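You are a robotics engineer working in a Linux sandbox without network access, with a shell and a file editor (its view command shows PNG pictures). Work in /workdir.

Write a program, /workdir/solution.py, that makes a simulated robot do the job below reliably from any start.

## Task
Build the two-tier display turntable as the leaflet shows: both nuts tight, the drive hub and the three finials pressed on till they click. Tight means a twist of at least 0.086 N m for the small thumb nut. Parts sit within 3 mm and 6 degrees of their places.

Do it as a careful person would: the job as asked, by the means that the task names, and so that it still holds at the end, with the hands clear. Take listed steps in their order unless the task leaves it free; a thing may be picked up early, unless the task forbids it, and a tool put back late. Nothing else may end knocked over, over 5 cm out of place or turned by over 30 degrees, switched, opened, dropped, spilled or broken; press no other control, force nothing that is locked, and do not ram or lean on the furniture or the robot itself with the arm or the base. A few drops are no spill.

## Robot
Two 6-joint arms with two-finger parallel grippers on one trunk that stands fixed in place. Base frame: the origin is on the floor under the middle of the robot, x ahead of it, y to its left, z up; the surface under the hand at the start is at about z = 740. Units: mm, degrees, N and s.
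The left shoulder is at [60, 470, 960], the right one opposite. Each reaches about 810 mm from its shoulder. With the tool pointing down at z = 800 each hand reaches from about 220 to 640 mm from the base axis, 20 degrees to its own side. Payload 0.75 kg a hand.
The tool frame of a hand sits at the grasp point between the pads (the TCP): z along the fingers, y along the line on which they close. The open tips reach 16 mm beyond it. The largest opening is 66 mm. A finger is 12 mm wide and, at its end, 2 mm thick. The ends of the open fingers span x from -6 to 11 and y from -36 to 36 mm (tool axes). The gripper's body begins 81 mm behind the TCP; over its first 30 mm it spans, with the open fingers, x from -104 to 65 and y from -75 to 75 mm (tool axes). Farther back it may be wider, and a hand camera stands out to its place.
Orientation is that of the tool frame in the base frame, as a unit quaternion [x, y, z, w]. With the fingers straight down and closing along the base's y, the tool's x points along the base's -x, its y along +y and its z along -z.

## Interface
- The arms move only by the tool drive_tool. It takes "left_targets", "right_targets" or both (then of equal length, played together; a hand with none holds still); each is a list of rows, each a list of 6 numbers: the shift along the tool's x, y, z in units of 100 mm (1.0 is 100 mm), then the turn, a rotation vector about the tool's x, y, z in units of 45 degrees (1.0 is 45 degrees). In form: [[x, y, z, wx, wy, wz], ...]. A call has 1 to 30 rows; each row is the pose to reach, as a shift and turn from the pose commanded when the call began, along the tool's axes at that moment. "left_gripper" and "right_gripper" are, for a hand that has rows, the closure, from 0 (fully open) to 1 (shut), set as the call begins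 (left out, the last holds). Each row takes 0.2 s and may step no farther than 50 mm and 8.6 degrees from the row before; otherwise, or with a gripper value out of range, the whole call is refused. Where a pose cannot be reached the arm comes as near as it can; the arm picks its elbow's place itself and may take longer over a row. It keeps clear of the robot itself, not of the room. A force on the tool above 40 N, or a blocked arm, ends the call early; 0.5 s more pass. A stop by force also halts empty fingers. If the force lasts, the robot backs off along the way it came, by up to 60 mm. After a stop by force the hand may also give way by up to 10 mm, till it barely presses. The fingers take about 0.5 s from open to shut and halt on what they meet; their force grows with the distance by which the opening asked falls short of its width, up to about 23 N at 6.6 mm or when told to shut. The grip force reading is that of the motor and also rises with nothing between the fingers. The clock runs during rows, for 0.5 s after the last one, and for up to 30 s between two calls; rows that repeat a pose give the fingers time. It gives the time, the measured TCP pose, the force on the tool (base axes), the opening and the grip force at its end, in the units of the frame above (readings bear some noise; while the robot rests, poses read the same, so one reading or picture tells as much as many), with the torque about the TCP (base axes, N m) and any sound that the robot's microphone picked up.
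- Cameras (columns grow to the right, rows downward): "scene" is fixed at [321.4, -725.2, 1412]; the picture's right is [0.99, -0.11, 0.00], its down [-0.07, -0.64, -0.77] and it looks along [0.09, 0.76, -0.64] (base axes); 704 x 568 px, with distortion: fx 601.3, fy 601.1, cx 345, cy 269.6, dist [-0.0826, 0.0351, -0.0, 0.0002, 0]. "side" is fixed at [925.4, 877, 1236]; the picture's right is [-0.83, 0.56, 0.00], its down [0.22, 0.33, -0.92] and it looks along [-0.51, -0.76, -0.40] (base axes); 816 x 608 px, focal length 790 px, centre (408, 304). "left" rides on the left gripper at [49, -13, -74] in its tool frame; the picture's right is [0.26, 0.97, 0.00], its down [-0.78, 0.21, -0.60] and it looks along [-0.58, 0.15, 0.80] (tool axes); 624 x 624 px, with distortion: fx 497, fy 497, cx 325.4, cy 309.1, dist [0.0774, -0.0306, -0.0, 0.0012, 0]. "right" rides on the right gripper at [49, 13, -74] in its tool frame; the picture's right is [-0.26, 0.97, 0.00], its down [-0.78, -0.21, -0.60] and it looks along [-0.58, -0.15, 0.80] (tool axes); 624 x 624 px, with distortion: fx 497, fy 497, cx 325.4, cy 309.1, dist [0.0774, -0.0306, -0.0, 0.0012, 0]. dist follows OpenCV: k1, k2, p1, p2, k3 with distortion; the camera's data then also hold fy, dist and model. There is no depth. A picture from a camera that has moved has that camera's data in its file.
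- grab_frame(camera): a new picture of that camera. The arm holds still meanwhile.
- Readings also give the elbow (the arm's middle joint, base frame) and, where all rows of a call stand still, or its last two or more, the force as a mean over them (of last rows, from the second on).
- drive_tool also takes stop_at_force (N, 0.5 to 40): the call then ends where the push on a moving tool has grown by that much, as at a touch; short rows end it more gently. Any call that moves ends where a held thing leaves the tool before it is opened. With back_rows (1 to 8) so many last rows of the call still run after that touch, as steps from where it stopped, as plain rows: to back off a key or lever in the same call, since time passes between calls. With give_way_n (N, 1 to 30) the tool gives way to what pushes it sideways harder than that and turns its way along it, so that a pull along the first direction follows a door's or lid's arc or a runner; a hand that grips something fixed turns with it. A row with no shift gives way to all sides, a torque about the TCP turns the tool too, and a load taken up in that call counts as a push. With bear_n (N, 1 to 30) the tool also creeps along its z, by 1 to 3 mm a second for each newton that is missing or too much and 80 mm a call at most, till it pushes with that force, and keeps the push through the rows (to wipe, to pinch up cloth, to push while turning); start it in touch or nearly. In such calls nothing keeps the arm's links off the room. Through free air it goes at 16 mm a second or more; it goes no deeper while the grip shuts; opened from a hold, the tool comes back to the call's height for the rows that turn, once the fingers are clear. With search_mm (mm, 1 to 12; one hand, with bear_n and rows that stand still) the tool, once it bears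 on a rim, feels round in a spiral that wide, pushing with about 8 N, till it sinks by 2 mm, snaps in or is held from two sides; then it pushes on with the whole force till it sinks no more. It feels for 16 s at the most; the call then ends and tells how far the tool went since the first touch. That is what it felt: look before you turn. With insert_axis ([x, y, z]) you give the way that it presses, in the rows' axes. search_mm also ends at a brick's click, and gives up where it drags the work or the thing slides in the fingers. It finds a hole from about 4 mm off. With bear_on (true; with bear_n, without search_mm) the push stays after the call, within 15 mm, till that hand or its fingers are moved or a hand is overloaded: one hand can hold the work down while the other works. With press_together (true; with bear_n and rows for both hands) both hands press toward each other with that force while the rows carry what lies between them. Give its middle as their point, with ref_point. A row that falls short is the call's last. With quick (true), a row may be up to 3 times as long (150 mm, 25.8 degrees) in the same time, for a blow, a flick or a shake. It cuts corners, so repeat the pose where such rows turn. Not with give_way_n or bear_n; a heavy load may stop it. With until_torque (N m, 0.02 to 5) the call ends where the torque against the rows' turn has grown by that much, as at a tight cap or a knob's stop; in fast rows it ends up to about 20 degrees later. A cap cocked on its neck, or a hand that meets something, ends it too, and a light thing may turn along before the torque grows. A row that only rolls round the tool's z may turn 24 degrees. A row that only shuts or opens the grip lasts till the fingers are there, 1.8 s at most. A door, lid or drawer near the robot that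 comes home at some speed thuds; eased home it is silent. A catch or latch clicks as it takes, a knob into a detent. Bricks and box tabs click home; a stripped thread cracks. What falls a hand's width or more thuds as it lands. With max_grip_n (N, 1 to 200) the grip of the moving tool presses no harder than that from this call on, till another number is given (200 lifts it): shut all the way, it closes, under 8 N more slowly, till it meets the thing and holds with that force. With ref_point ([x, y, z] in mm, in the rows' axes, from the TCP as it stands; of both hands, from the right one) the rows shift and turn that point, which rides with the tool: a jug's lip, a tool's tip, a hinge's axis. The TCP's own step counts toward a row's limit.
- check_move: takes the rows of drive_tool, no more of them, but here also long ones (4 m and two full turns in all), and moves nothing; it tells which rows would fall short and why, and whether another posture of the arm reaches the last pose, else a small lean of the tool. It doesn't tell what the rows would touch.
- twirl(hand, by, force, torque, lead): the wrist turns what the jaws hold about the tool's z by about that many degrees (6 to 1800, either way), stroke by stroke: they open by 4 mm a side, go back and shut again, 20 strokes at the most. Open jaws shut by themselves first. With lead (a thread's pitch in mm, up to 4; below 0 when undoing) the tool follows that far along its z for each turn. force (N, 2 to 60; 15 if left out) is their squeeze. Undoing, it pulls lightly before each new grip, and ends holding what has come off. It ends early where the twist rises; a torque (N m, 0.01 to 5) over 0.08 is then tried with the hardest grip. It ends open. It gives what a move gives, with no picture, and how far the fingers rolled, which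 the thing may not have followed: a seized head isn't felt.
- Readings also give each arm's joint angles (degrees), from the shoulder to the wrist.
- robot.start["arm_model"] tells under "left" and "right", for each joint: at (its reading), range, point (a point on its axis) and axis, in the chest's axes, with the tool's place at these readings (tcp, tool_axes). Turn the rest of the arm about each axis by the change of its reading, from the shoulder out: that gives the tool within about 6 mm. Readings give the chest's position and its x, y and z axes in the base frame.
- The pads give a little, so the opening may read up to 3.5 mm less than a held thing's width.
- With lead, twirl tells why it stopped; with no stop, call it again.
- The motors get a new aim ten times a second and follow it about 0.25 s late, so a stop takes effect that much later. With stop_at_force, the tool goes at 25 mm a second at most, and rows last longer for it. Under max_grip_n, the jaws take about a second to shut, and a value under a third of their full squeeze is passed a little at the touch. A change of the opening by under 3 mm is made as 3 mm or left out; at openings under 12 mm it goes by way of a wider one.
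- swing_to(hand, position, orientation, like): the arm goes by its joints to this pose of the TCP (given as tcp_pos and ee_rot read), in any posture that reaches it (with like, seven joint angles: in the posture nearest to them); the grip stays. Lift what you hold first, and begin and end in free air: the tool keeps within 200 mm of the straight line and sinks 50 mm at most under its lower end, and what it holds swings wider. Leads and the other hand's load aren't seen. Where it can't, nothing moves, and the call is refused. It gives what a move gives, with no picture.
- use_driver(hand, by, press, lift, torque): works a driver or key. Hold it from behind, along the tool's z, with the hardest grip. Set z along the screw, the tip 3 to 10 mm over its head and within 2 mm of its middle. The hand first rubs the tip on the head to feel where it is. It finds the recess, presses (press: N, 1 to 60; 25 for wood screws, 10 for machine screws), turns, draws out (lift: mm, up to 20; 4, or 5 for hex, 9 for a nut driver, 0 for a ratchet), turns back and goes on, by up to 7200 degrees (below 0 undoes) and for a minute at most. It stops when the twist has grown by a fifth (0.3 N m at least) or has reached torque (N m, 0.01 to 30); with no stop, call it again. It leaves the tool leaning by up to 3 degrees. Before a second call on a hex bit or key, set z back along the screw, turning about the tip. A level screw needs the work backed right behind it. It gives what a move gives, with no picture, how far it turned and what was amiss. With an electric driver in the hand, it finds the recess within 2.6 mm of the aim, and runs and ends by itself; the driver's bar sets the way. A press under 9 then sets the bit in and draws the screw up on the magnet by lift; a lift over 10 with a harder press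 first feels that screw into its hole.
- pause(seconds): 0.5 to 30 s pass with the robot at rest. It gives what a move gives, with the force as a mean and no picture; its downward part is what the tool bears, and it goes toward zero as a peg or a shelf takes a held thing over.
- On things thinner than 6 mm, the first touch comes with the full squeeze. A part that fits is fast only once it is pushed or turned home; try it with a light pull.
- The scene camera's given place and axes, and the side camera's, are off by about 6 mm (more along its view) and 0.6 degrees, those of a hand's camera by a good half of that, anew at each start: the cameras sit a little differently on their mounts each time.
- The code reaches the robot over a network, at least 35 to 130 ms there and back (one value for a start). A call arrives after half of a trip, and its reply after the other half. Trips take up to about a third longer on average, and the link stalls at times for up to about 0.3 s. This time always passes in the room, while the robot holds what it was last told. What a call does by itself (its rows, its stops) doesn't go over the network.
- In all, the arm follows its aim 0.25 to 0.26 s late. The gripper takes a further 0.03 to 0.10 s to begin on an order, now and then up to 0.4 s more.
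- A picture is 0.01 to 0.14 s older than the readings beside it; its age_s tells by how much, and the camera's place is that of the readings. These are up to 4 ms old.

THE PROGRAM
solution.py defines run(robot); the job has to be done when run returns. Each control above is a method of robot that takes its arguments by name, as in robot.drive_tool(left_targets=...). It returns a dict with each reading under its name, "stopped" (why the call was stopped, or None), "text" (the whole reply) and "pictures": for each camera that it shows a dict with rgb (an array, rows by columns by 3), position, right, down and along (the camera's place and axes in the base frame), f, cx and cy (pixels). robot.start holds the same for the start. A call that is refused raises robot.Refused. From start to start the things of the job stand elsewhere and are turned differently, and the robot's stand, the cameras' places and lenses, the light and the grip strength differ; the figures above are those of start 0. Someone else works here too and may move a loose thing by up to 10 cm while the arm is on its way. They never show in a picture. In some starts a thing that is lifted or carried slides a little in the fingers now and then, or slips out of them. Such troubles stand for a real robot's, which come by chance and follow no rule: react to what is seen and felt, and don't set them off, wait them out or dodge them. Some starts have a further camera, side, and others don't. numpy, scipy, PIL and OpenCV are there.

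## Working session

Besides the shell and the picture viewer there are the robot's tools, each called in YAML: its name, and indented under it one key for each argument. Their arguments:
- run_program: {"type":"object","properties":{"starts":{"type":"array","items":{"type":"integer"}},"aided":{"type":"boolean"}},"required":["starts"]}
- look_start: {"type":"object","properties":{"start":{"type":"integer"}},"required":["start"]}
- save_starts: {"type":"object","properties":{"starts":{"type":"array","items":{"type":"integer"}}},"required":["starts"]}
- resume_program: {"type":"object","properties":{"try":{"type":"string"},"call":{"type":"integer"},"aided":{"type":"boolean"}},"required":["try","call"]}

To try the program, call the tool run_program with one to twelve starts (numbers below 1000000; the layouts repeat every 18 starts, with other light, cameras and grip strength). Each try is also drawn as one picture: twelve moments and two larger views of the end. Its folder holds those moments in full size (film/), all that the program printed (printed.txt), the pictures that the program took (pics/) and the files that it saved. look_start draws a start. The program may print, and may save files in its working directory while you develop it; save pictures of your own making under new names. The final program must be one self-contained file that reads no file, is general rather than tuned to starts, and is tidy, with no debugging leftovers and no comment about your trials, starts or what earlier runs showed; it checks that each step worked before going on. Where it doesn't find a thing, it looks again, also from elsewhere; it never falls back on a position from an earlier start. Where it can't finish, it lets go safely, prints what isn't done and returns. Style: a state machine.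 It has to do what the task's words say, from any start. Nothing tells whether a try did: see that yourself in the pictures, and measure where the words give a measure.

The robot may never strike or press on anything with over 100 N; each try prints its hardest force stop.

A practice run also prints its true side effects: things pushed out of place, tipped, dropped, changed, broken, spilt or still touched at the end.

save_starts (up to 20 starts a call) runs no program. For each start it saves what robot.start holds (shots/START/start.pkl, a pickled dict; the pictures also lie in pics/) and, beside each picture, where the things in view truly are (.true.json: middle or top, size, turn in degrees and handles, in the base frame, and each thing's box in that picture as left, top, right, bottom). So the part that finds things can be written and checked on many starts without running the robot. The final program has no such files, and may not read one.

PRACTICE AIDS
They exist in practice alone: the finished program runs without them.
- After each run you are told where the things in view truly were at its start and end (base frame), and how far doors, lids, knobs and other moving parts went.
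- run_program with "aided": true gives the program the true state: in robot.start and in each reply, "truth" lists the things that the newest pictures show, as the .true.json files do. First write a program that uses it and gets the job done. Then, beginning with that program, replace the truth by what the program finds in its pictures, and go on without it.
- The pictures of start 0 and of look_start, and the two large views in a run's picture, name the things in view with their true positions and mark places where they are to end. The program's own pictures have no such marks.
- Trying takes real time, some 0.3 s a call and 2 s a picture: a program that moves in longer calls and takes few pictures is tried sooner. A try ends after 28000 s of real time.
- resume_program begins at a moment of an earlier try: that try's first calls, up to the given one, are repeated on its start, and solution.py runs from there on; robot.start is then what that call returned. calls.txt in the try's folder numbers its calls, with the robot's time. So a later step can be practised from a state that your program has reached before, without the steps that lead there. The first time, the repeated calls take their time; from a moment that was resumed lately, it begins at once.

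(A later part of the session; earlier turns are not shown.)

```bash
cd /workdir; sed -n 1,560p solution.py
```

```text
"""Builds the two-tier display turntable in the order of its leaflet.

The hand cameras find each part by fitting a model of its shape to the picture, and the same fits calibrate the arms.
A planner picks the arm and the grasp for each part, and a state machine (Job, at the end of this file) picks, places,
screws and presses, checks every step by sight, touch or sound, and makes good what went wrong.
"""

from copy import copy
from functools import lru_cache
from itertools import combinations, product

import cv2
import numpy as np
from scipy.optimize import least_squares, linear_sum_assignment
from scipy.spatial import ConvexHull, KDTree
from scipy.spatial.transform import Rotation

# ---------------------------------------------------------------------------
# Poses are 4 x 4 matrices. Lengths are in mm, angles in degrees.
# ---------------------------------------------------------------------------

UP = np.array([0.0, 0.0, 1.0])


def unit(v):
    v = np.asarray(v, float)
    return v / np.maximum(np.linalg.norm(v, axis=-1, keepdims=True), 1e-12)


def norm(v):
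    return float(np.linalg.norm(v))


def wrap(angle, period=360.0):
    return (angle + period / 2) % period - period / 2


def heading(v):
    return float(np.degrees(np.arctan2(v[1], v[0])))


def angle_between(a, b):
    return float(np.degrees(np.arccos(np.clip(unit(a) @ unit(b), -1, 1))))


def shift(x=0.0, y=0.0, z=0.0):
    pose = np.eye(4)
    pose[:3, 3] = x, y, z
    return pose


def turn(vector):
    """The pose that turns by a rotation vector."""
    pose = np.eye(4)
    pose[:3, :3] = cv2.Rodrigues(np.radians(np.array(vector, float)))[0]
    return pose


def axis_turn(i, angle):
    c, s = np.cos(np.radians(angle)), np.sin(np.radians(angle))
    j, k = (i + 1) % 3, (i + 2) % 3
    pose = np.zeros(np.shape(angle) + (4, 4))
    pose[..., j, j], pose[..., j, k], pose[..., k, j], pose[..., k, k] = c, -s, s, c
    pose[..., i, i] = pose[..., 3, 3] = 1
    return pose


def rx(angle):
    return axis_turn(0, angle)


def ry(angle):
    return axis_turn(1, angle)


def rz(angle):
    return axis_turn(2, angle)


def inv(pose):
    return np.linalg.inv(pose)


def apply(pose, points):
    return np.asarray(points, float) @ pose[:3, :3].T + pose[:3, 3]


def to_pose(twist):
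    pose = turn(twist[3:6])
    pose[:3, 3] = twist[:3]
    return pose


def to_twist(pose):
    return np.concatenate([pose[..., :3, 3], Rotation.from_matrix(pose[..., :3, :3]).as_rotvec(degrees=True)], -1)


def median_pose(poses):
    return to_pose(np.median([to_twist(pose @ inv(poses[0])) for pose in poses], axis=0)) @ poses[0]


def placed(pose, position):
    """The same orientation at another position."""
    out = pose.copy()
    out[:3, 3] = position
    return out


def flattened(pose):
    """A pose without its height and its tilt."""
    return shift(*pose[:2, 3]) @ rz(heading(pose[:, 0]))


def swing(a, b):
    """The least turn that takes direction a to direction b."""
    axis = np.cross(unit(a), unit(b))
    if norm(axis) < 1e-9:
        axis = np.cross(unit(a), [0.6, 0.8, 0.01])
    return turn(unit(axis) * angle_between(a, b))


# ---------------------------------------------------------------------------
# Shapes: convex solids that hide things, and edges that show in pictures
# ---------------------------------------------------------------------------


class Shape:
    """A union of convex solids with sampled edges."""

    def __init__(self, spacing=1.5):
        self.spacing = spacing
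        self.solids, self.colours, self.lines, self.cones, self.balls = [], [], [], [], []

    def solid(self, corners, colour=None):
        self.solids.append(np.asarray(corners, float))
        self.colours.append(colour or '')

    def curve(self, points, tangents, crease=False):
        self.lines.append(np.c_[points, unit(tangents), np.full(len(points), crease)])

    def count(self, length):
        return max(1, int(round(length / self.spacing)))

    def line(self, a, b, crease=False):
        a, b = np.asarray(a, float), np.asarray(b, float)
        n = self.count(norm(b - a))
        s = (np.arange(n)[:, None] + 0.5) / n
        self.curve(a + s * (b - a), np.tile(b - a, (n, 1)), crease)

    def circle(self, r, z, at=np.eye(4), start=0.0, end=360.0):
        n = self.count(max(r, 3.5) * np.radians(end - start))
        a = np.radians(start + (end - start) * (np.arange(n) + 0.5) / n)
        c, s = np.cos(a), np.sin(a)
        self.curve(apply(at, np.c_[r * c, r * s, np.full(n, z)]), np.c_[-s, c, 0 * a] @ at[:3, :3].T)

    def prism(self, outline, z0, z1, colour=None, at=np.eye(4), edges=True):
        low, high = (apply(at, np.c_[outline, np.full(len(outline), z)]) for z in (z0, z1))
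        self.solid(np.r_[low, high], colour)
        for i in range(len(low) if edges else 0):
            for a, b in ((low[i - 1], low[i]), (high[i - 1], high[i]), (low[i], high[i])):
                self.line(a, b, True)

    def box(self, x0, x1, y0, y1, z0, z1, colour=None, at=np.eye(4), edges=True):
        self.prism([(x0, y0), (x1, y0), (x1, y1), (x0, y1)], z0, z1, colour, at, edges)

    def lathe(self, profile, colour=None, at=np.eye(4), rims=None):
        """A convex body of revolution from (radius, z) pairs; rims are those that show as circles."""
        sides = 12 if max(r for r, _ in profile) < 20 else 32
        a = np.arange(sides) * 2 * np.pi / sides
        rings = [np.c_[r * np.cos(a), r * np.sin(a), np.full(sides, z)] for r, z in profile]
        self.solid(apply(at, np.concatenate(rings)), colour)
        for i in range(len(profile)) if rims is None else rims:
            self.circle(*profile[i], at)
        for (r0, z0), (r1, z1) in zip(profile, profile[1:]):
            n = self.count(np.hypot(r1 - r0, z1 - z0))
            for s in (np.arange(n) + 0.5) / n:
                centre = apply(at, [0, 0, z0 + s * (z1 - z0)])
                self.cones.append(np.r_[centre, at[:3, 2], r0 + s * (r1 - r0), (r1 - r0) / (z1 - z0)])

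    def ball(self, r, z, colour=None):
        a, b = np.meshgrid(np.radians(np.arange(0, 360, 30)), np.radians([-60, -30, 0, 30, 60]))
        points = np.c_[(np.cos(a) * np.cos(b)).ravel(), (np.sin(a) * np.cos(b)).ravel(), np.sin(b).ravel()]
        self.solid(r * np.r_[points, [UP, -UP]] + z * UP, colour)
        self.balls.append((r, z * UP))

    def close(self):
        """Works out the solids' faces and drops the edges that are buried or flush."""
        faces = [np.unique(ConvexHull(s).equations.round(4), axis=0) for s in self.solids]
        self.faces = np.concatenate(faces).astype(np.float32)
        self.first = np.cumsum([0] + [len(f) for f in faces[:-1]])
        self.corners = np.concatenate(self.solids)
        self.centre = (self.corners.min(0) + self.corners.max(0)) / 2
        self.radius = np.linalg.norm(self.corners - self.centre, axis=1).max()
        painted = np.concatenate([s for s, colour in zip(self.solids, self.colours) if colour] or self.solids)
        self.painted = (painted.min(0) + painted.max(0)) / 2
        self.cones = np.reshape(self.cones, (-1, 8))
        lines = np.concatenate(self.lines) if self.lines else np.zeros((0, 7))
        u = unit(np.cross(lines[:, 3:6], [0.31, 0.55, 0.77]))
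        v = np.cross(lines[:, 3:6], u)
        probes = [lines[:, :3] + 0.2 * (u * np.cos(a) + v * np.sin(a)) for a in np.arange(12) * np.pi / 6]
        filled = sum((self.clearance(p) < 0).astype(int) for p in probes)
        self.kept = (lines[:, 6] == 0) | ((filled != 6) & (filled < 12))
        self.edges = lines[self.kept, :6]
        return self

    def clearance(self, points):
        """About how far each point lies outside the shape (below 0: inside)."""
        d = points @ self.faces[:, :3].T + self.faces[:, 3]
        return np.maximum.reduceat(d, self.first, axis=1).min(1)

    def outline(self, eye):
        """Points and tangents of all edges, with the outlines of round solids as seen from eye."""
        centre, axis, r, slope = self.cones[:, :3], self.cones[:, 3:6], self.cones[:, 6], self.cones[:, 7]
        height = ((eye - centre) * axis).sum(1)
        aside = eye - centre - height[:, None] * axis
        cos = (r + slope * height) / np.maximum(np.linalg.norm(aside, axis=1), 1e-6)
        sin = np.sqrt(np.maximum(1 - cos**2, 0))
        parts, real = [self.edges], [np.ones(len(self.edges), bool)]
        for side in (-1, 1):
            out = unit(aside) * cos[:, None] + side * np.cross(axis, unit(aside)) * sin[:, None]
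            parts.append(np.c_[centre + r[:, None] * out, unit(axis + slope[:, None] * out)])
            real.append(np.abs(cos) < 0.999)
        for r, centre in self.balls:
            a = np.arange(40) * np.pi / 20
            lean = r / norm(eye - centre)
            axes = swing(UP, eye - centre)[:3, :3].T
            out = np.c_[np.sqrt(1 - lean**2) * np.c_[np.cos(a), np.sin(a)], lean + 0 * a] @ axes
            parts.append(np.c_[centre + r * out, np.c_[-np.sin(a), np.cos(a), 0 * a] @ axes])
            real.append(np.ones(len(a), bool))
        edges = np.concatenate(parts)
        return edges[:, :3], edges[:, 3:], np.concatenate(real)

    def cast(self, eye, rays, shrink=0.0):
        """For unit rays from eye: the distance to the first solid (inf: none) and that solid's number."""
        distance, which = np.full(len(rays), np.inf), np.zeros(len(rays), int)
        to_centre = self.centre - eye
        near = to_centre @ to_centre - (rays @ to_centre)**2 < self.radius**2
        if near.any():
            slope = rays[near].astype(np.float32) @ self.faces[:, :3].T
            slope[slope == 0] = 1e-9
            t = -(self.faces[:, :3] @ eye + self.faces[:, 3] + shrink).astype(np.float32) / slope
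            enter = np.maximum.reduceat(np.where(slope < 0, t, -np.inf), self.first, axis=1)
            leave = np.minimum.reduceat(np.where(slope > 0, t, np.inf), self.first, axis=1)
            enter[(enter >= leave) | (leave <= 0)] = np.inf
            distance[near], which[near] = enter.min(1), enter.argmin(1)
        return distance, which


class Group:
    """Several shapes, at poses in a common frame, that are fitted as one."""

    def __init__(self, bodies):
        self.bodies = bodies
        self.colours = [colour for shape, _ in bodies for colour in shape.colours]

    def outline(self, eye):
        parts = []
        for shape, pose in self.bodies:
            points, tangents, real = shape.outline(apply(inv(pose), eye))
            parts.append((apply(pose, points), tangents @ pose[:3, :3].T, real))
        return [np.concatenate(column) for column in zip(*parts)]

    def cast(self, eye, rays, shrink=0.0):
        nearest, which, first = np.full(len(rays), np.inf), np.zeros(len(rays), int), 0
        for shape, pose in self.bodies:
            distance, solid = shape.cast(apply(inv(pose), eye), rays @ pose[:3, :3], shrink)
            which = np.where(distance < nearest, first + solid, which)
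            nearest, first = np.minimum(nearest, distance), first + len(shape.colours)
        return nearest, which


# ---------------------------------------------------------------------------
# Pictures, and fitting shapes to their edges
# ---------------------------------------------------------------------------

OPPONENT = np.float32([[1 / 3, 1 / 3, 1 / 3], [0.9, -0.9, 0], [0.45, 0.45, -0.9]])


def sample(image, uv):
    """Bilinear samples of an image at an array (n, m, 2) of pixels."""
    if not uv.size:
        return np.zeros(uv.shape[:2] + image.shape[2:])
    return cv2.remap(image, np.ascontiguousarray(uv, np.float32), None, cv2.INTER_LINEAR,
                     borderMode=cv2.BORDER_REPLICATE)


class View:
    """An undistorted picture with the camera's pose and the things that may hide others in it.

    To save memory, the images derived from it are kept only for the views that were used last.
    """

    def __init__(self, picture):
        self.f, self.middle = picture['f'], np.array([picture['cx'], picture['cy']], float)
        lens = np.array([[self.f, 0, picture['cx']], [0, picture.get('fy', self.f), picture['cy']], [0, 0, 1]])
        pinhole = lens.copy()
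        pinhole[1, 1] = self.f
        self.size = np.array(picture['rgb'].shape[1::-1])
        maps = cv2.initUndistortRectifyMap(lens, np.array(picture.get('dist', np.zeros(5)), float), None,
                                           pinhole, tuple(self.size), cv2.CV_32FC1)
        rgb = cv2.remap(np.float32(picture['rgb']), *maps, cv2.INTER_CUBIC, borderMode=cv2.BORDER_REPLICATE)
        self.valid = cv2.erode(np.uint8((maps[0] > 0) & (maps[0] < self.size[0] - 1) & (maps[1] > 0)
                                        & (maps[1] < self.size[1] - 1)), np.ones((7, 7)), borderValue=0)
        self.packed = np.uint16(256 * cv2.GaussianBlur(np.clip(rgb, 0, 255), (0, 0), 0.6))
        self.given = np.eye(4)
        self.given[:3] = np.c_[picture['right'], picture['down'], picture['along'], picture['position']]
        self.pose = self.given = to_pose(to_twist(self.given))
        self.blockers, self.bare, self.balance = [], None, (1, 1, 1)

    @property
    def rgb(self):
        return self.packed * np.float32(1 / 256)

    @property
    @lru_cache(maxsize=8)
    def lab(self):
        return cv2.transform(self.rgb, OPPONENT)

    def project(self, points):
        local = apply(inv(self.pose), points)
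        return self.middle + self.f * local[..., :2] / np.maximum(local[..., 2:], 1e-3)

    def rays(self, uv):
        uv = np.asarray(uv, float)
        flat = np.concatenate([(uv - self.middle) / self.f, np.ones(uv.shape[:-1] + (1,))], -1)
        return unit(flat) @ self.pose[:3, :3].T

    def on_level(self, uv, z):
        rays = self.rays(uv)
        return self.pose[:3, 3] + rays * (z - self.pose[2, 3]) / np.minimum(rays[..., 2:], -1e-3)

    def shows(self, uv, mask=None):
        pixel = np.clip(np.round(uv), 0, self.size - 1).astype(int)
        return (self.valid if mask is None else mask)[pixel[..., 1], pixel[..., 0]] > 0

    def uncovered(self, bodies=(), margin=4):
        """A mask of the pixels that show neither the fingers nor any of some (shape, pose) pairs."""
        mask = self.valid.copy()
        for shape, pose in self.blockers + list(bodies):
            for solid in shape.solids:
                corners = apply(pose, solid)
                if apply(inv(self.pose), corners)[:, 2].min() > 1:
                    cv2.fillConvexPoly(mask, cv2.convexHull(np.int32(self.project(corners).clip(-9999, 9999))), 0)
        return cv2.erode(mask, np.ones((2 * margin + 1,) * 2))

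    def bare_of_fingers(self, uv):
        if self.bare is None:
            self.bare = self.uncovered()
        return self.shows(uv, self.bare)

    def scale_at(self, point):
        """Pixels for each mm at a point."""
        return self.f / max(apply(inv(self.pose), point)[2], 20)

    def shrunk(self, factor):
        if factor > 0.8:
            return self
        small = copy(self)
        small.packed, small.valid = (cv2.resize(image, None, None, factor, factor, cv2.INTER_AREA)
                                     for image in (self.packed, self.valid))
        small.f, small.middle = self.f * factor, (self.middle + 0.5) * factor - 0.5
        small.size, small.bare = np.array(small.valid.shape[::-1]), None
        small.valid[[0, -1]] = small.valid[:, [0, -1]] = 0
        return small

    def colour(self, name, lenient=False):
        """How much each pixel looks like the named colour, from 0 to 1. Leniently, metal may glare or mirror."""
        return self.colour_map(name, lenient and name in ('brass', 'steel'), self.balance)

    @lru_cache(maxsize=24)
    def colour_map(self, name, lenient, balance):
        if not lenient:
            return np.float32(colour_likeness(name, self.rgb, balance))
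        like, rgb = self.colour(name), self.rgb
        if name == 'steel':
            return cv2.dilate(like, np.ones((2 * int(self.f / 160) + 1,) * 2))
        glare = ramp(rgb[..., 0], 238, 250) * ramp(rgb[..., 1], 195, 215)
        tinged = colour_likeness(name, rgb, np.multiply(balance, [0.85, 1, 1]))
        return np.float32(np.maximum.reduce([like, glare, tinged]))

    def border(self, name, uv, inward):
        """How well the border of a colour shows at some pixels, from 0.25 to 1."""
        rise = sample(self.colour(name, True), uv + 3 * inward) - sample(self.colour(name), uv - 3 * inward)
        return 0.25 + 0.75 * np.clip(1.6 * rise, 0, 1)

    def depth(self, rays, things, margin=0.0):
        """The distance along each ray to the nearest of some (shape, pose) pairs."""
        nearest = np.full(len(rays), np.inf)
        for shape, pose in things:
            eye = apply(inv(pose), self.pose[:3, 3])
            nearest = np.minimum(nearest, shape.cast(eye, rays @ pose[:3, :3], -margin)[0])
        return nearest

    def sees(self, points, others=()):
        offset = np.atleast_2d(points) - self.pose[:3, 3]
        clear = self.depth(unit(offset), self.blockers + list(others)) > np.linalg.norm(offset, axis=1)
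        return clear & self.shows(self.project(np.atleast_2d(points)))

    def edges(self, shape, pose, others=(), margin=0.8):
        """The visible edge samples of a shape: points, tangents, and the colours left and right of them."""
        eye = apply(inv(pose), self.pose[:3, 3])
        points, tangents, keep = shape.outline(eye)
        rays, reach = unit(points - eye), np.linalg.norm(points - eye, axis=1)
        aside = np.cross(rays, tangents)
        keep &= (np.linalg.norm(aside, axis=1) > 0.25) & self.shows(self.project(apply(pose, points)))
        index = np.flatnonzero(keep)
        index = index[shape.cast(eye, rays[index], 0.06)[0] > reach[index] - 0.1]
        hidden = self.depth(rays[index] @ pose[:3, :3].T, self.blockers + list(others), margin)
        index = index[hidden > reach[index] + 0.5]
        names = np.array(shape.colours + [None], object)
        sides = []
        for side in (-1, 1):
            step = side * unit(aside[index]) * (2.0 / self.f + 0.25 / reach[index, None])
            distance, which = shape.cast(eye, unit(rays[index] + step))
            sides.append(names[np.where(np.isfinite(distance), which, -1)])
        return Edges(points[index], tangents[index], sides)

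    def locate(self, edges, pose):
        """Pixels of edge samples, and the edges' normals there."""
        points = apply(pose, edges.points)
        uv = self.project(points)
        along = unit(self.project(points + 0.1 * edges.tangents @ pose[:3, :3].T) - uv)
        return uv, np.c_[-along[:, 1], along[:, 0]]

    def profiles(self, edges, uv, normal, reach):
        """Edge strength and quality along each normal, at whole pixels from -reach to reach."""
        steps = np.arange(-reach - 3, reach + 4)
        grid = uv[:, None] + steps[:, None] * normal[:, None]
        along = normal[:, None, ::-1] * [1.3, -1.3]
        lab = (sample(self.lab, grid) + sample(self.lab, grid + along) + sample(self.lab, grid - along)) / 3
        strength = np.linalg.norm(lab[:, 4:-2] - lab[:, 2:-4], axis=2)
        contrast = strength / (lab[:, 3:-3, 0] + 30)
        quality = contrast**2 / (contrast**2 + 0.07**2)
        for name, sign in edges.signs.items():
            rows = sign != 0
            quality[rows] *= self.border(name, grid[rows, 3:-3], (sign[:, None] * normal)[rows, None])
        return strength, quality

    def match(self, edges, pose, spread):
        """For each sample the best edge near it: its pixel, the normal and how good it is."""
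        uv, normal = self.locate(edges, pose)
        reach = int(np.ceil(2.5 * spread)) + 1
        strength, quality = self.profiles(edges, uv, normal, reach)
        before, here, after = strength[:, :-2], strength[:, 1:-1], strength[:, 2:]
        peak = (here >= before) & (here > after)
        offset = np.arange(1 - reach, reach) + peak * 0.5 * (after - before) / np.maximum(
            2 * here - before - after, 1e-6)
        quality = quality[:, 1:-1] * peak
        best = (np.arange(len(uv)), np.argmax(quality * np.exp(-0.5 * (offset / spread)**2), axis=1))
        return uv + offset[best][:, None] * normal, normal, quality[best]

    def agreement(self, edges, pose):
        """For each sample, how well an edge shows right there."""
        target, _, quality = self.match(edges, pose, 1.2)
        return quality * np.exp(-0.5 * ((target - self.locate(edges, pose)[0])**2).sum(1) / 1.2**2)

    def slide(self, shape, pose, reach, others=()):
        """Shifts a shape across the picture, by up to reach pixels, to where its edges fit best."""
        edges = self.edges(shape, pose, others)
        if len(edges.points) < 8:
            return pose, 0.0
        uv, normal = self.locate(edges, pose)
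        offsets = np.arange(-reach, reach + 1, 2.0)
        moves = np.stack(np.meshgrid(offsets, offsets), -1).reshape(-1, 2)
        chosen, score = np.arange(0, len(uv), len(uv) // 200 + 1), 0
        for rows in np.array_split(chosen, min(len(moves) // 1000 + 1, 8)):
            grid = uv[rows, None] + moves
            a, b = (sample(self.lab, grid + 2 * side * normal[rows, None]) for side in (-1, 1))
            contrast = np.linalg.norm(b - a, axis=2) / (0.5 * (a + b)[..., 0] + 30)
            quality = contrast**2 / (contrast**2 + 0.12**2)
            for name, sign in edges.signs.items():
                inward = (sign[:, None] * normal)[rows, None]
                quality *= np.where(sign[rows, None], self.border(name, grid, inward), 1)
            score += quality.sum(0) / len(chosen)
        centre = apply(pose, edges.points.mean(0))
        offset = centre - self.pose[:3, 3]
        ray = self.rays(self.project(centre) + moves[score.argmax()])
        return shift(*(ray * norm(offset) - offset)) @ pose, float(score.max())

    def fit(self, shape, pose, stiffness, spreads=(4, 2, 1.2), others=(), prior=None):
        """Refines a shape's pose, which is held to the prior one with the given stiffness."""
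        prior = pose if prior is None else prior
        result = Fit(pose, 0.0, 0, stiffness)
        for i, spread in enumerate(spreads):
            if i in (0, len(spreads) - 1):
                edges = self.edges(shape, pose, others)
            if len(edges.points) < 8:
                return result
            target, normal, quality = self.match(edges, pose, spread)
            for _ in range(4):
                in_camera = inv(self.pose) @ pose
                x = apply(in_camera, edges.points)
                miss = ((target - self.middle - self.f * x[:, :2] / x[:, 2:]) * normal).sum(1)
                push = np.c_[normal, -(normal * x[:, :2]).sum(1) / x[:, 2]] * self.f / x[:, 2:] @ in_camera[:3, :3]
                rows = np.c_[push, np.radians(np.cross(edges.points, push))]
                weight = quality / (1 + (miss / (0.5 * spread))**2)**2
                scale = 2.0 / (1 + weight.sum() / 60)
                information = scale * (rows.T * weight) @ rows + stiffness
                pull = scale * rows.T @ (weight * miss) - stiffness @ to_twist(inv(prior) @ pose)
                pose = pose @ to_pose(np.linalg.solve(information, pull))
        score = float(np.mean(quality * np.exp(-0.5 * (miss / 0.9)**2)))
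        return Fit(pose, score, len(miss), information)


class Edges:
    """Edge samples of a shape in its own frame; signs tell on which side a colour lies."""

    def __init__(self, points, tangents, sides):
        self.points, self.tangents = points, tangents
        plain = (sides[0] == '') | (sides[1] == '')
        self.signs = {name: ((sides[1] == name).astype(int) - (sides[0] == name)) * ~(plain & (name == 'grey'))
                      for name in set(np.r_[sides[0], sides[1]]) if name}
        self.signs = {name: sign for name, sign in self.signs.items() if sign.any()}


class Fit:
    """A fitted pose, the share of its edges that were found, their number, and the pose's information."""

    def __init__(self, pose, score, count, information):
        self.pose, self.score, self.count, self.information = pose, score, count, information
        self.rank = score


def doubt(pose, sigma, frame=None):
    """The stiffness that holds a pose within sigma, along and about the axes of a frame (or its own level ones)."""
    inside = inv(shift(*pose[:3, 3]) if frame is None else frame) @ pose
    axes = np.kron(np.eye(2), inside[:3, :3])
    axes[:3, 3:] = np.radians(np.cross(inside[:3, 3], inside[:3, :3].T).T)
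    return axes.T @ np.diag(1 / np.square(np.array(sigma, float))) @ axes


def ramp(x, low, high):
    return np.clip((x - low) / (high - low), 0, 1)


def colour_likeness(name, rgb, balance):
    r, g, b = (rgb[..., i] * np.float32(balance[i]) + 4 for i in range(3))
    if name == 'blue':
        return ramp(b / r, 1.25, 1.7)
    if name == 'green':
        return ramp(g / np.maximum(r, b), 1.12, 1.4)
    if name == 'red':
        return ramp(r / g, 1.5, 2.0) * ramp(b / g, 0.68, 0.82)
    if name == 'orange':
        return ramp(r / g, 1.45, 1.75) * ramp(b / g, 0.75, 0.62)
    if name == 'brass':
        return ramp(b / g, 0.66, 0.5) * ramp(r / g, 1.48, 1.33) * ramp(r / g, 0.85, 0.98)
    if name == 'black':
        return ramp(np.maximum(r, g), 95, 55)
    if name in ('grey', 'steel'):
        return ramp(b / r, 0.8, 0.96)
    raise KeyError(name)


# ---------------------------------------------------------------------------
# The kit: the shape of each part, how it can lie, and how it can be held
# ---------------------------------------------------------------------------

TABLE_TOP, MAT, PLATE = 740.0, 9.0, 11.5
MOTOR_AT, STUD_SPAN, STUD_TOP = -14.05, 28.85, 30.15
```

run_program:
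  starts: [108,109,110,111,112,113,114,115]

```text
start 108: the program ran to its end; ended at 1658 s after 1215 calls; force stops 0; side effects: none; picture: runs/059_start108/film.png
truly, at the start (base frame, mm): green gear motor middle [626.0, -85.0, 767.0], turned -101.0 degrees; roller bracket middle [300.0, 208.0, 766.0], turned 138.0 degrees; orange roller middle [365.0, -65.0, 762.0], turned -179.0 degrees; roller bracket middle [361.0, 23.0, 766.0], turned 29.0 degrees; orange roller middle [365.0, -123.0, 762.0], turned -179.0 degrees; roller bracket middle [311.0, 502.0, 766.0], turned 119.0 degrees; orange roller middle [365.0, -181.0, 762.0], turned -179.0 degrees; roller bracket middle [342.0, 236.0, 766.0], turned 29.0 degrees; orange roller middle [365.0, -239.0, 762.0], turned -179.0 degrees; black platter middle [523.0, 445.0, 766.0], turned -32.0 degrees; pillar middle [505.0, -60.0, 788.0], turned -90.0 degrees; pillar middle [505.0, -110.0, 788.0], turned -90.0 degrees; pillar middle [505.0, -160.0, 788.0], turned -90.0 degrees; white upper tier middle [595.0, -220.0, 771.0], turned -90.0 degrees; small thumb nut middle [287.0, 130.0, 755.0], turned 142.0 degrees; small thumb nut middle [587.0, -358.0, 747.0], turned 173.0 degrees
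truly, at the end (base frame, mm): green gear motor middle [490.0, 66.0, 779.0], turned -90.0 degrees; roller bracket middle [441.0, 43.0, 778.0], turned -135.0 degrees; orange roller middle [443.0, 139.0, 791.0], turned -137.0 degrees; roller bracket middle [537.0, 42.0, 778.0], turned 134.0 degrees; orange roller middle [538.0, 42.0, 791.0], turned 46.0 degrees; roller bracket middle [442.0, 139.0, 778.0], turned 134.0 degrees; orange roller middle [538.0, 139.0, 791.0], turned 136.0 degrees; roller bracket middle [538.0, 138.0, 778.0], turned 44.0 degrees; orange roller middle [442.0, 43.0, 791.0], turned 135.0 degrees; black platter middle [489.0, 92.0, 813.0], turned -120.0 degrees; pillar middle [488.0, 144.0, 848.0], turned -90.0 degrees; pillar middle [444.0, 66.0, 848.0], turned -63.0 degrees; pillar middle [534.0, 66.0, 848.0], turned -171.0 degrees; white upper tier middle [489.0, 92.0, 883.0], turned 0.0 degrees; small thumb nut middle [518.0, 76.0, 787.0], turned 16.0 degrees; red drive hub middle [490.0, 91.0, 795.0], turned -120.0 degrees
Done: all parts are in place, both nuts withstood 0.092 N m, and 4 parts clicked.

start 109: the program ran to its end; ended at 1524 s after 1169 calls; force stops 0; side effects: none; picture: runs/059_start109/film.png
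truly, at the start (base frame, mm): green gear motor middle [310.0, 14.0, 767.0], turned 179.0 degrees; roller bracket middle [357.0, 77.0, 766.0], turned 162.0 degrees; orange roller middle [365.0, -65.0, 762.0], turned 6.0 degrees; roller bracket middle [295.0, 329.0, 766.0], turned -164.0 degrees; orange roller middle [365.0, -123.0, 762.0], turned 6.0 degrees; roller bracket middle [296.0, 425.0, 766.0], turned -82.0 degrees; orange roller middle [365.0, -181.0, 762.0], turned 6.0 degrees; roller bracket middle [344.0, 252.0, 766.0], turned -143.0 degrees; orange roller middle [365.0, -239.0, 762.0], turned 6.0 degrees; black platter middle [517.0, 432.0, 767.0], turned -13.0 degrees; pillar middle [505.0, -60.0, 788.0], turned -90.0 degrees; pillar middle [505.0, -110.0, 788.0], turned -90.0 degrees; pillar middle [505.0, -160.0, 788.0], turned -90.0 degrees; white upper tier middle [595.0, -220.0, 771.0], turned -90.0 degrees; small thumb nut middle [436.0, -326.0, 755.0], turned -45.0 degrees; small thumb nut middle [543.0, -317.0, 755.0], turned -23.0 degrees
truly, at the end (base frame, mm): green gear motor middle [489.0, 66.0, 779.0], turned -90.0 degrees; roller bracket middle [538.0, 42.0, 778.0], turned 134.0 degrees; orange roller middle [442.0, 139.0, 791.0], turned 46.0 degrees; roller bracket middle [442.0, 43.0, 778.0], turned -135.0 degrees; orange roller middle [538.0, 42.0, 791.0], turned 47.0 degrees; roller bracket middle [442.0, 139.0, 778.0], turned -45.0 degrees; orange roller middle [538.0, 138.0, 791.0], turned -45.0 degrees; roller bracket middle [539.0, 138.0, 778.0], turned -135.0 degrees; orange roller middle [442.0, 43.0, 791.0], turned 135.0 degrees; black platter middle [491.0, 91.0, 813.0], turned -119.0 degrees; pillar middle [490.0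, 143.0, 848.0], turned -65.0 degrees; pillar middle [446.0, 65.0, 848.0], turned -63.0 degrees; pillar middle [536.0, 66.0, 848.0], turned -167.0 degrees; white upper tier middle [491.0, 92.0, 883.0], turned -119.0 degrees; small thumb nut middle [519.0, 76.0, 787.0], turned 155.0 degrees; small thumb nut middle [461.0, 77.0, 787.0], turned 83.0 degrees
Done: all parts are in place, both nuts withstood 0.092 N m, and 4 parts clicked.

start 110: the program ran to its end; ended at 1564 s after 1190 calls; force stops 0; side effects: none; picture: runs/059_start110/film.png
truly, at the start (base frame, mm): green gear motor middle [540.0, -36.0, 767.0], turned -90.0 degrees; roller bracket middle [242.0, 32.0, 766.0], turned 30.0 degrees; orange roller middle [315.0, -15.0, 762.0], turned 174.0 degrees; roller bracket middle [340.0, 509.0, 766.0], turned -2.0 degrees; orange roller middle [315.0, -73.0, 762.0], turned 174.0 degrees; roller bracket middle [271.0, 388.0, 766.0], turned -174.0 degrees; orange roller middle [315.0, -131.0, 762.0], turned 174.0 degrees; roller bracket middle [307.0, 288.0, 766.0], turned 88.0 degrees; orange roller middle [315.0, -189.0, 762.0], turned 174.0 degrees; black platter middle [534.0, 397.0, 771.0], turned 158.0 degrees; pillar middle [455.0, -10.0, 788.0], turned -90.0 degrees; pillar middle [455.0, -60.0, 788.0], turned -90.0 degrees; pillar middle [455.0, -110.0, 788.0], turned -90.0 degrees; white upper tier middle [545.0, -170.0, 771.0], turned -90.0 degrees; small thumb nut middle [376.0, 11.0, 755.0], turned 146.0 degrees; small thumb nut middle [391.0, -22.0, 755.0], turned 8.0 degrees
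truly, at the end (base frame, mm): green gear motor middle [440.0, 115.0, 779.0], turned -90.0 degrees; orange roller middle [488.0, 188.0, 791.0], turned 134.0 degrees; roller bracket middle [392.0, 92.0, 778.0], turned -135.0 degrees; orange roller middle [488.0, 92.0, 791.0], turned -138.0 degrees; roller bracket middle [391.0, 189.0, 778.0], turned 135.0 degrees; orange roller middle [392.0, 188.0, 791.0], turned 45.0 degrees; roller bracket middle [488.0, 92.0, 778.0], turned 135.0 degrees; orange roller middle [392.0, 93.0, 791.0], turned 135.0 degrees; black platter middle [441.0, 140.0, 813.0], turned 119.0 degrees; pillar middle [441.0, 192.0, 848.0], turned -80.0 degrees; pillar middle [485.0, 113.0, 848.0], turned -79.0 degrees; pillar middle [395.0, 115.0, 848.0], turned -90.0 degrees; white upper tier middle [441.0, 140.0, 883.0], turned -1.0 degrees; small thumb nut middle [468.0, 126.0, 787.0], turned 146.0 degrees; small thumb nut middle [411.0, 126.0, 787.0], turned 24.0 degrees; red drive hub middle [440.0, 140.0, 795.0], turned 120.0 degrees
Done: all parts are in place, both nuts withstood 0.092 N m, and 4 parts clicked.

start 111: the program ran to its end; ended at 1681 s after 1266 calls; force stops 0; side effects: none; picture: runs/059_start111/film.png
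truly, at the start (base frame, mm): green gear motor middle [644.0, 144.0, 767.0], turned 69.0 degrees; roller bracket middle [316.0, 148.0, 766.0], turned -68.0 degrees; orange roller middle [365.0, -15.0, 762.0], turned -178.0 degrees; roller bracket middle [297.0, 478.0, 766.0], turned 58.0 degrees; orange roller middle [365.0, -73.0, 762.0], turned -178.0 degrees; roller bracket middle [410.0, 597.0, 749.0], turned 5.0 degrees; orange roller middle [365.0, -131.0, 762.0], turned -178.0 degrees; roller bracket middle [395.0, 306.0, 766.0], turned 173.0 degrees; orange roller middle [365.0, -189.0, 762.0], turned -178.0 degrees; black platter middle [564.0, 464.0, 768.0], turned 142.0 degrees; pillar middle [505.0, -10.0, 788.0], turned -90.0 degrees; pillar middle [505.0, -60.0, 788.0], turned -90.0 degrees; pillar middle [505.0, -110.0, 788.0], turned -90.0 degrees; white upper tier middle [595.0, -170.0, 771.0], turned -90.0 degrees; small thumb nut middle [463.0, -31.0, 755.0], turned -156.0 degrees; small thumb nut middle [360.0, 151.0, 755.0], turned 19.0 degrees
truly, at the end (base frame, mm): green gear motor middle [488.0, 116.0, 779.0], turned -90.0 degrees; roller bracket middle [537.0, 189.0, 778.0], turned -135.0 degrees; orange roller middle [537.0, 188.0, 791.0], turned -44.0 degrees; roller bracket middle [441.0, 93.0, 778.0], turned 45.0 degrees; orange roller middle [441.0, 189.0, 791.0], turned 94.0 degrees; roller bracket middle [536.0, 92.0, 778.0], turned 135.0 degrees; orange roller middle [537.0, 92.0, 791.0], turned -135.0 degrees; roller bracket middle [441.0, 189.0, 778.0], turned 135.0 degrees; orange roller middle [441.0, 93.0, 791.0], turned -45.0 degrees; black platter middle [490.0, 141.0, 813.0], turned 120.0 degrees; pillar middle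 [490.0, 193.0, 848.0], turned -74.0 degrees; pillar middle [535.0, 115.0, 848.0], turned -89.0 degrees; pillar middle [445.0, 115.0, 848.0], turned -140.0 degrees; white upper tier middle [491.0, 141.0, 883.0], turned 0.0 degrees; small thumb nut middle [518.0, 127.0, 787.0], turned 62.0 degrees; small thumb nut middle [460.0, 127.0, 787.0], turned -2.0 degrees
Done: all parts are in place, both nuts withstood 0.092 N m, and 4 parts clicked.

start 112: the program ran to its end; ended at 1421 s after 1157 calls; force stops 0; side effects: none; picture: runs/059_start112/film.png
truly, at the start (base frame, mm): green gear motor middle [540.0, 64.0, 767.0], turned -90.0 degrees; roller bracket middle [584.0, 257.0, 766.0], turned -67.0 degrees; orange roller middle [315.0, 85.0, 762.0], turned 177.0 degrees; roller bracket middle [410.0, 432.0, 766.0], turned -56.0 degrees; orange roller middle [315.0, 27.0, 762.0], turned 177.0 degrees; roller bracket middle [277.0, 342.0, 766.0], turned 90.0 degrees; orange roller middle [315.0, -31.0, 762.0], turned 177.0 degrees; roller bracket middle [327.0, 648.0, 766.0], turned -173.0 degrees; orange roller middle [315.0, -89.0, 762.0], turned 177.0 degrees; black platter middle [471.0, 609.0, 766.0], turned 10.0 degrees; pillar middle [455.0, 90.0, 788.0], turned -90.0 degrees; pillar middle [455.0, 40.0, 788.0], turned -90.0 degrees; pillar middle [455.0, -10.0, 788.0], turned -90.0 degrees; white upper tier middle [545.0, -70.0, 771.0], turned -90.0 degrees; small thumb nut middle [408.0, 88.0, 755.0], turned -23.0 degrees; small thumb nut middle [356.0, -70.0, 755.0], turned 6.0 degrees
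truly, at the end (base frame, mm): green gear motor middle [440.0, 215.0, 779.0], turned -90.0 degrees; roller bracket middle [489.0, 288.0, 778.0], turned -135.0 degrees; orange roller middle [392.0, 289.0, 791.0], turned -137.0 degrees; roller bracket middle [489.0, 193.0, 778.0], turned -45.0 degrees; orange roller middle [489.0, 289.0, 791.0], turned -45.0 degrees; roller bracket middle [392.0, 288.0, 778.0], turned 135.0 degrees; orange roller middle [392.0, 192.0, 791.0], turned -44.0 degrees; roller bracket middle [392.0, 192.0, 778.0], turned 45.0 degrees; orange roller middle [489.0, 192.0, 791.0], turned 50.0 degrees; black platter middle [441.0, 241.0, 813.0], turned 0.0 degrees; pillar middle [442.0, 293.0, 848.0], turned -73.0 degrees; pillar middle [396.0, 216.0, 848.0], turned -89.0 degrees; pillar middle [486.0, 215.0, 848.0], turned -74.0 degrees; white upper tier middle [441.0, 241.0, 883.0], turned 0.0 degrees; small thumb nut middle [469.0, 226.0, 787.0], turned -32.0 degrees; small thumb nut middle [411.0, 226.0, 787.0], turned 120.0 degrees
Done: all parts are in place, both nuts withstood 0.092 N m, and 4 parts clicked.

start 113: the program ran to its end; ended at 1687 s after 1356 calls; force stops 0; side effects: none; picture: runs/059_start113/film.png
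truly, at the start (base frame, mm): green gear motor middle [658.0, 217.0, 767.0], turned -109.0 degrees; roller bracket middle [362.0, 123.0, 766.0], turned -180.0 degrees; orange roller middle [365.0, 35.0, 762.0], turned -176.0 degrees; roller bracket middle [361.0, 581.0, 766.0], turned 108.0 degrees; orange roller middle [365.0, -23.0, 762.0], turned -176.0 degrees; roller bracket middle [442.0, 311.0, 766.0], turned -23.0 degrees; orange roller middle [365.0, -81.0, 762.0], turned -176.0 degrees; roller bracket middle [326.0, 432.0, 766.0], turned 150.0 degrees; orange roller middle [365.0, -139.0, 762.0], turned -176.0 degrees; black platter middle [562.0, 517.0, 768.0], turned 34.0 degrees; pillar middle [505.0, 40.0, 788.0], turned -90.0 degrees; pillar middle [505.0, -10.0, 788.0], turned -90.0 degrees; pillar middle [505.0, -60.0, 788.0], turned -90.0 degrees; white upper tier middle [595.0, -120.0, 771.0], turned -90.0 degrees; small thumb nut middle [343.0, 184.0, 755.0], turned 15.0 degrees; small thumb nut middle [358.0, -176.0, 755.0], turned 52.0 degrees
truly, at the end (base frame, mm): green gear motor middle [491.0, 164.0, 779.0], turned -90.0 degrees; roller bracket middle [442.0, 238.0, 778.0], turned 135.0 degrees; orange roller middle [442.0, 141.0, 791.0], turned 131.0 degrees; roller bracket middle [443.0, 141.0, 778.0], turned 45.0 degrees; orange roller middle [539.0, 237.0, 791.0], turned -45.0 degrees; roller bracket middle [539.0, 142.0, 778.0], turned 135.0 degrees; orange roller middle [539.0, 141.0, 791.0], turned -135.0 degrees; roller bracket middle [539.0, 238.0, 778.0], turned 45.0 degrees; orange roller middle [442.0, 238.0, 791.0], turned 45.0 degrees; black platter middle [490.0, 188.0, 813.0], turned 1.0 degrees; pillar middle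 [536.0, 163.0, 848.0], turned -72.0 degrees; pillar middle [489.0, 240.0, 848.0], turned -76.0 degrees; pillar middle [446.0, 161.0, 848.0], turned 137.0 degrees; white upper tier middle [491.0, 188.0, 883.0], turned 1.0 degrees; small thumb nut middle [462.0, 176.0, 787.0], turned 7.0 degrees; small thumb nut middle [519.0, 176.0, 787.0], turned 41.0 degrees
Done: all parts are in place, both nuts withstood 0.092 N m, and 4 parts clicked.

start 114: the program ran to its end; ended at 1617 s after 1244 calls; force stops 0; side effects: none; picture: runs/059_start114/film.png
truly, at the start (base frame, mm): green gear motor middle [590.0, -36.0, 767.0], turned -90.0 degrees; roller bracket middle [420.0, 281.0, 766.0], turned 178.0 degrees; orange roller middle [365.0, -15.0, 762.0], turned 133.0 degrees; roller bracket middle [321.0, 337.0, 766.0], turned 75.0 degrees; orange roller middle [365.0, -73.0, 762.0], turned 133.0 degrees; roller bracket middle [336.0, 260.0, 766.0], turned -61.0 degrees; orange roller middle [365.0, -131.0, 762.0], turned 133.0 degrees; roller bracket middle [308.0, 476.0, 766.0], turned 116.0 degrees; orange roller middle [365.0, -189.0, 762.0], turned 133.0 degrees; black platter middle [503.0, 403.0, 771.0], turned 95.0 degrees; pillar middle [505.0, -10.0, 788.0], turned -90.0 degrees; pillar middle [505.0, -60.0, 788.0], turned -90.0 degrees; pillar middle [505.0, -110.0, 788.0], turned -90.0 degrees; white upper tier middle [595.0, -170.0, 771.0], turned -90.0 degrees; small thumb nut middle [466.0, -117.0, 755.0], turned -65.0 degrees; small thumb nut middle [285.0, -49.0, 755.0], turned 65.0 degrees
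truly, at the end (base frame, mm): green gear motor middle [489.0, 115.0, 779.0], turned -90.0 degrees; roller bracket middle [538.0, 92.0, 778.0], turned 135.0 degrees; orange roller middle [539.0, 188.0, 791.0], turned -45.0 degrees; roller bracket middle [538.0, 188.0, 778.0], turned 45.0 degrees; orange roller middle [443.0, 188.0, 791.0], turned -135.0 degrees; roller bracket middle [442.0, 189.0, 778.0], turned -45.0 degrees; orange roller middle [538.0, 92.0, 791.0], turned -135.0 degrees; roller bracket middle [441.0, 92.0, 778.0], turned 45.0 degrees; orange roller middle [442.0, 93.0, 791.0], turned 135.0 degrees; black platter middle [490.0, 139.0, 813.0], turned 120.0 degrees; pillar middle [490.0, 191.0, 848.0], turned -73.0 degrees; pillar middle [535.0, 113.0, 848.0], turned -89.0 degrees; pillar middle [445.0, 113.0, 848.0], turned -145.0 degrees; white upper tier middle [490.0, 139.0, 883.0], turned 0.0 degrees; small thumb nut middle [461.0, 126.0, 787.0], turned -63.0 degrees; small thumb nut middle [518.0, 126.0, 787.0], turned 88.0 degrees
grip was cut short: stopped (right hand): the held thing left the tool; the commanded pose is now the measured one
Done: all parts are in place, both nuts withstood 0.092 N m, and 4 parts clicked.

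start 115: the program ran to its end; ended at 1491 s after 1202 calls; force stops 0; side effects: none; picture: runs/059_start115/film.png
truly, at the start (base frame, mm): green gear motor middle [639.0, 219.0, 767.0], turned -77.0 degrees; roller bracket middle [313.0, 508.0, 766.0], turned -49.0 degrees; orange roller middle [365.0, 35.0, 762.0], turned -173.0 degrees; roller bracket middle [455.0, 351.0, 766.0], turned 131.0 degrees; orange roller middle [365.0, -23.0, 762.0], turned -173.0 degrees; roller bracket middle [296.0, 290.0, 766.0], turned 72.0 degrees; orange roller middle [365.0, -81.0, 762.0], turned -173.0 degrees; roller bracket middle [578.0, 333.0, 766.0], turned -92.0 degrees; orange roller middle [365.0, -139.0, 762.0], turned -173.0 degrees; black platter middle [551.0, 515.0, 768.0], turned -157.0 degrees; pillar middle [505.0, 40.0, 788.0], turned -90.0 degrees; pillar middle [505.0, -10.0, 788.0], turned -90.0 degrees; pillar middle [505.0, -60.0, 788.0], turned -90.0 degrees; white upper tier middle [595.0, -120.0, 771.0], turned -90.0 degrees; small thumb nut middle [310.0, 15.0, 755.0], turned -73.0 degrees; small thumb nut middle [434.0, 39.0, 755.0], turned 31.0 degrees
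truly, at the end (base frame, mm): green gear motor middle [490.0, 164.0, 779.0], turned -90.0 degrees; roller bracket middle [443.0, 238.0, 778.0], turned -45.0 degrees; orange roller middle [442.0, 141.0, 791.0], turned -43.0 degrees; roller bracket middle [539.0, 237.0, 778.0], turned 45.0 degrees; orange roller middle [539.0, 238.0, 791.0], turned -45.0 degrees; roller bracket middle [443.0, 142.0, 778.0], turned 45.0 degrees; orange roller middle [443.0, 237.0, 791.0], turned -135.0 degrees; roller bracket middle [539.0, 142.0, 778.0], turned -45.0 degrees; orange roller middle [539.0, 141.0, 791.0], turned 59.0 degrees; black platter middle [491.0, 189.0, 813.0], turned 120.0 degrees; pillar middle [446.0, 163.0, 848.0], turned -78.0 degrees; pillar middle [491.0, 241.0, 848.0], turned -71.0 degrees; pillar middle [536.0, 162.0, 848.0], turned -90.0 degrees; white upper tier middle [491.0, 188.0, 883.0], turned 0.0 degrees; small thumb nut middle [519.0, 176.0, 787.0], turned -64.0 degrees; small thumb nut middle [461.0, 176.0, 787.0], turned 31.0 degrees
Done: all parts are in place, both nuts withstood 0.092 N m, and 4 parts clicked.
```

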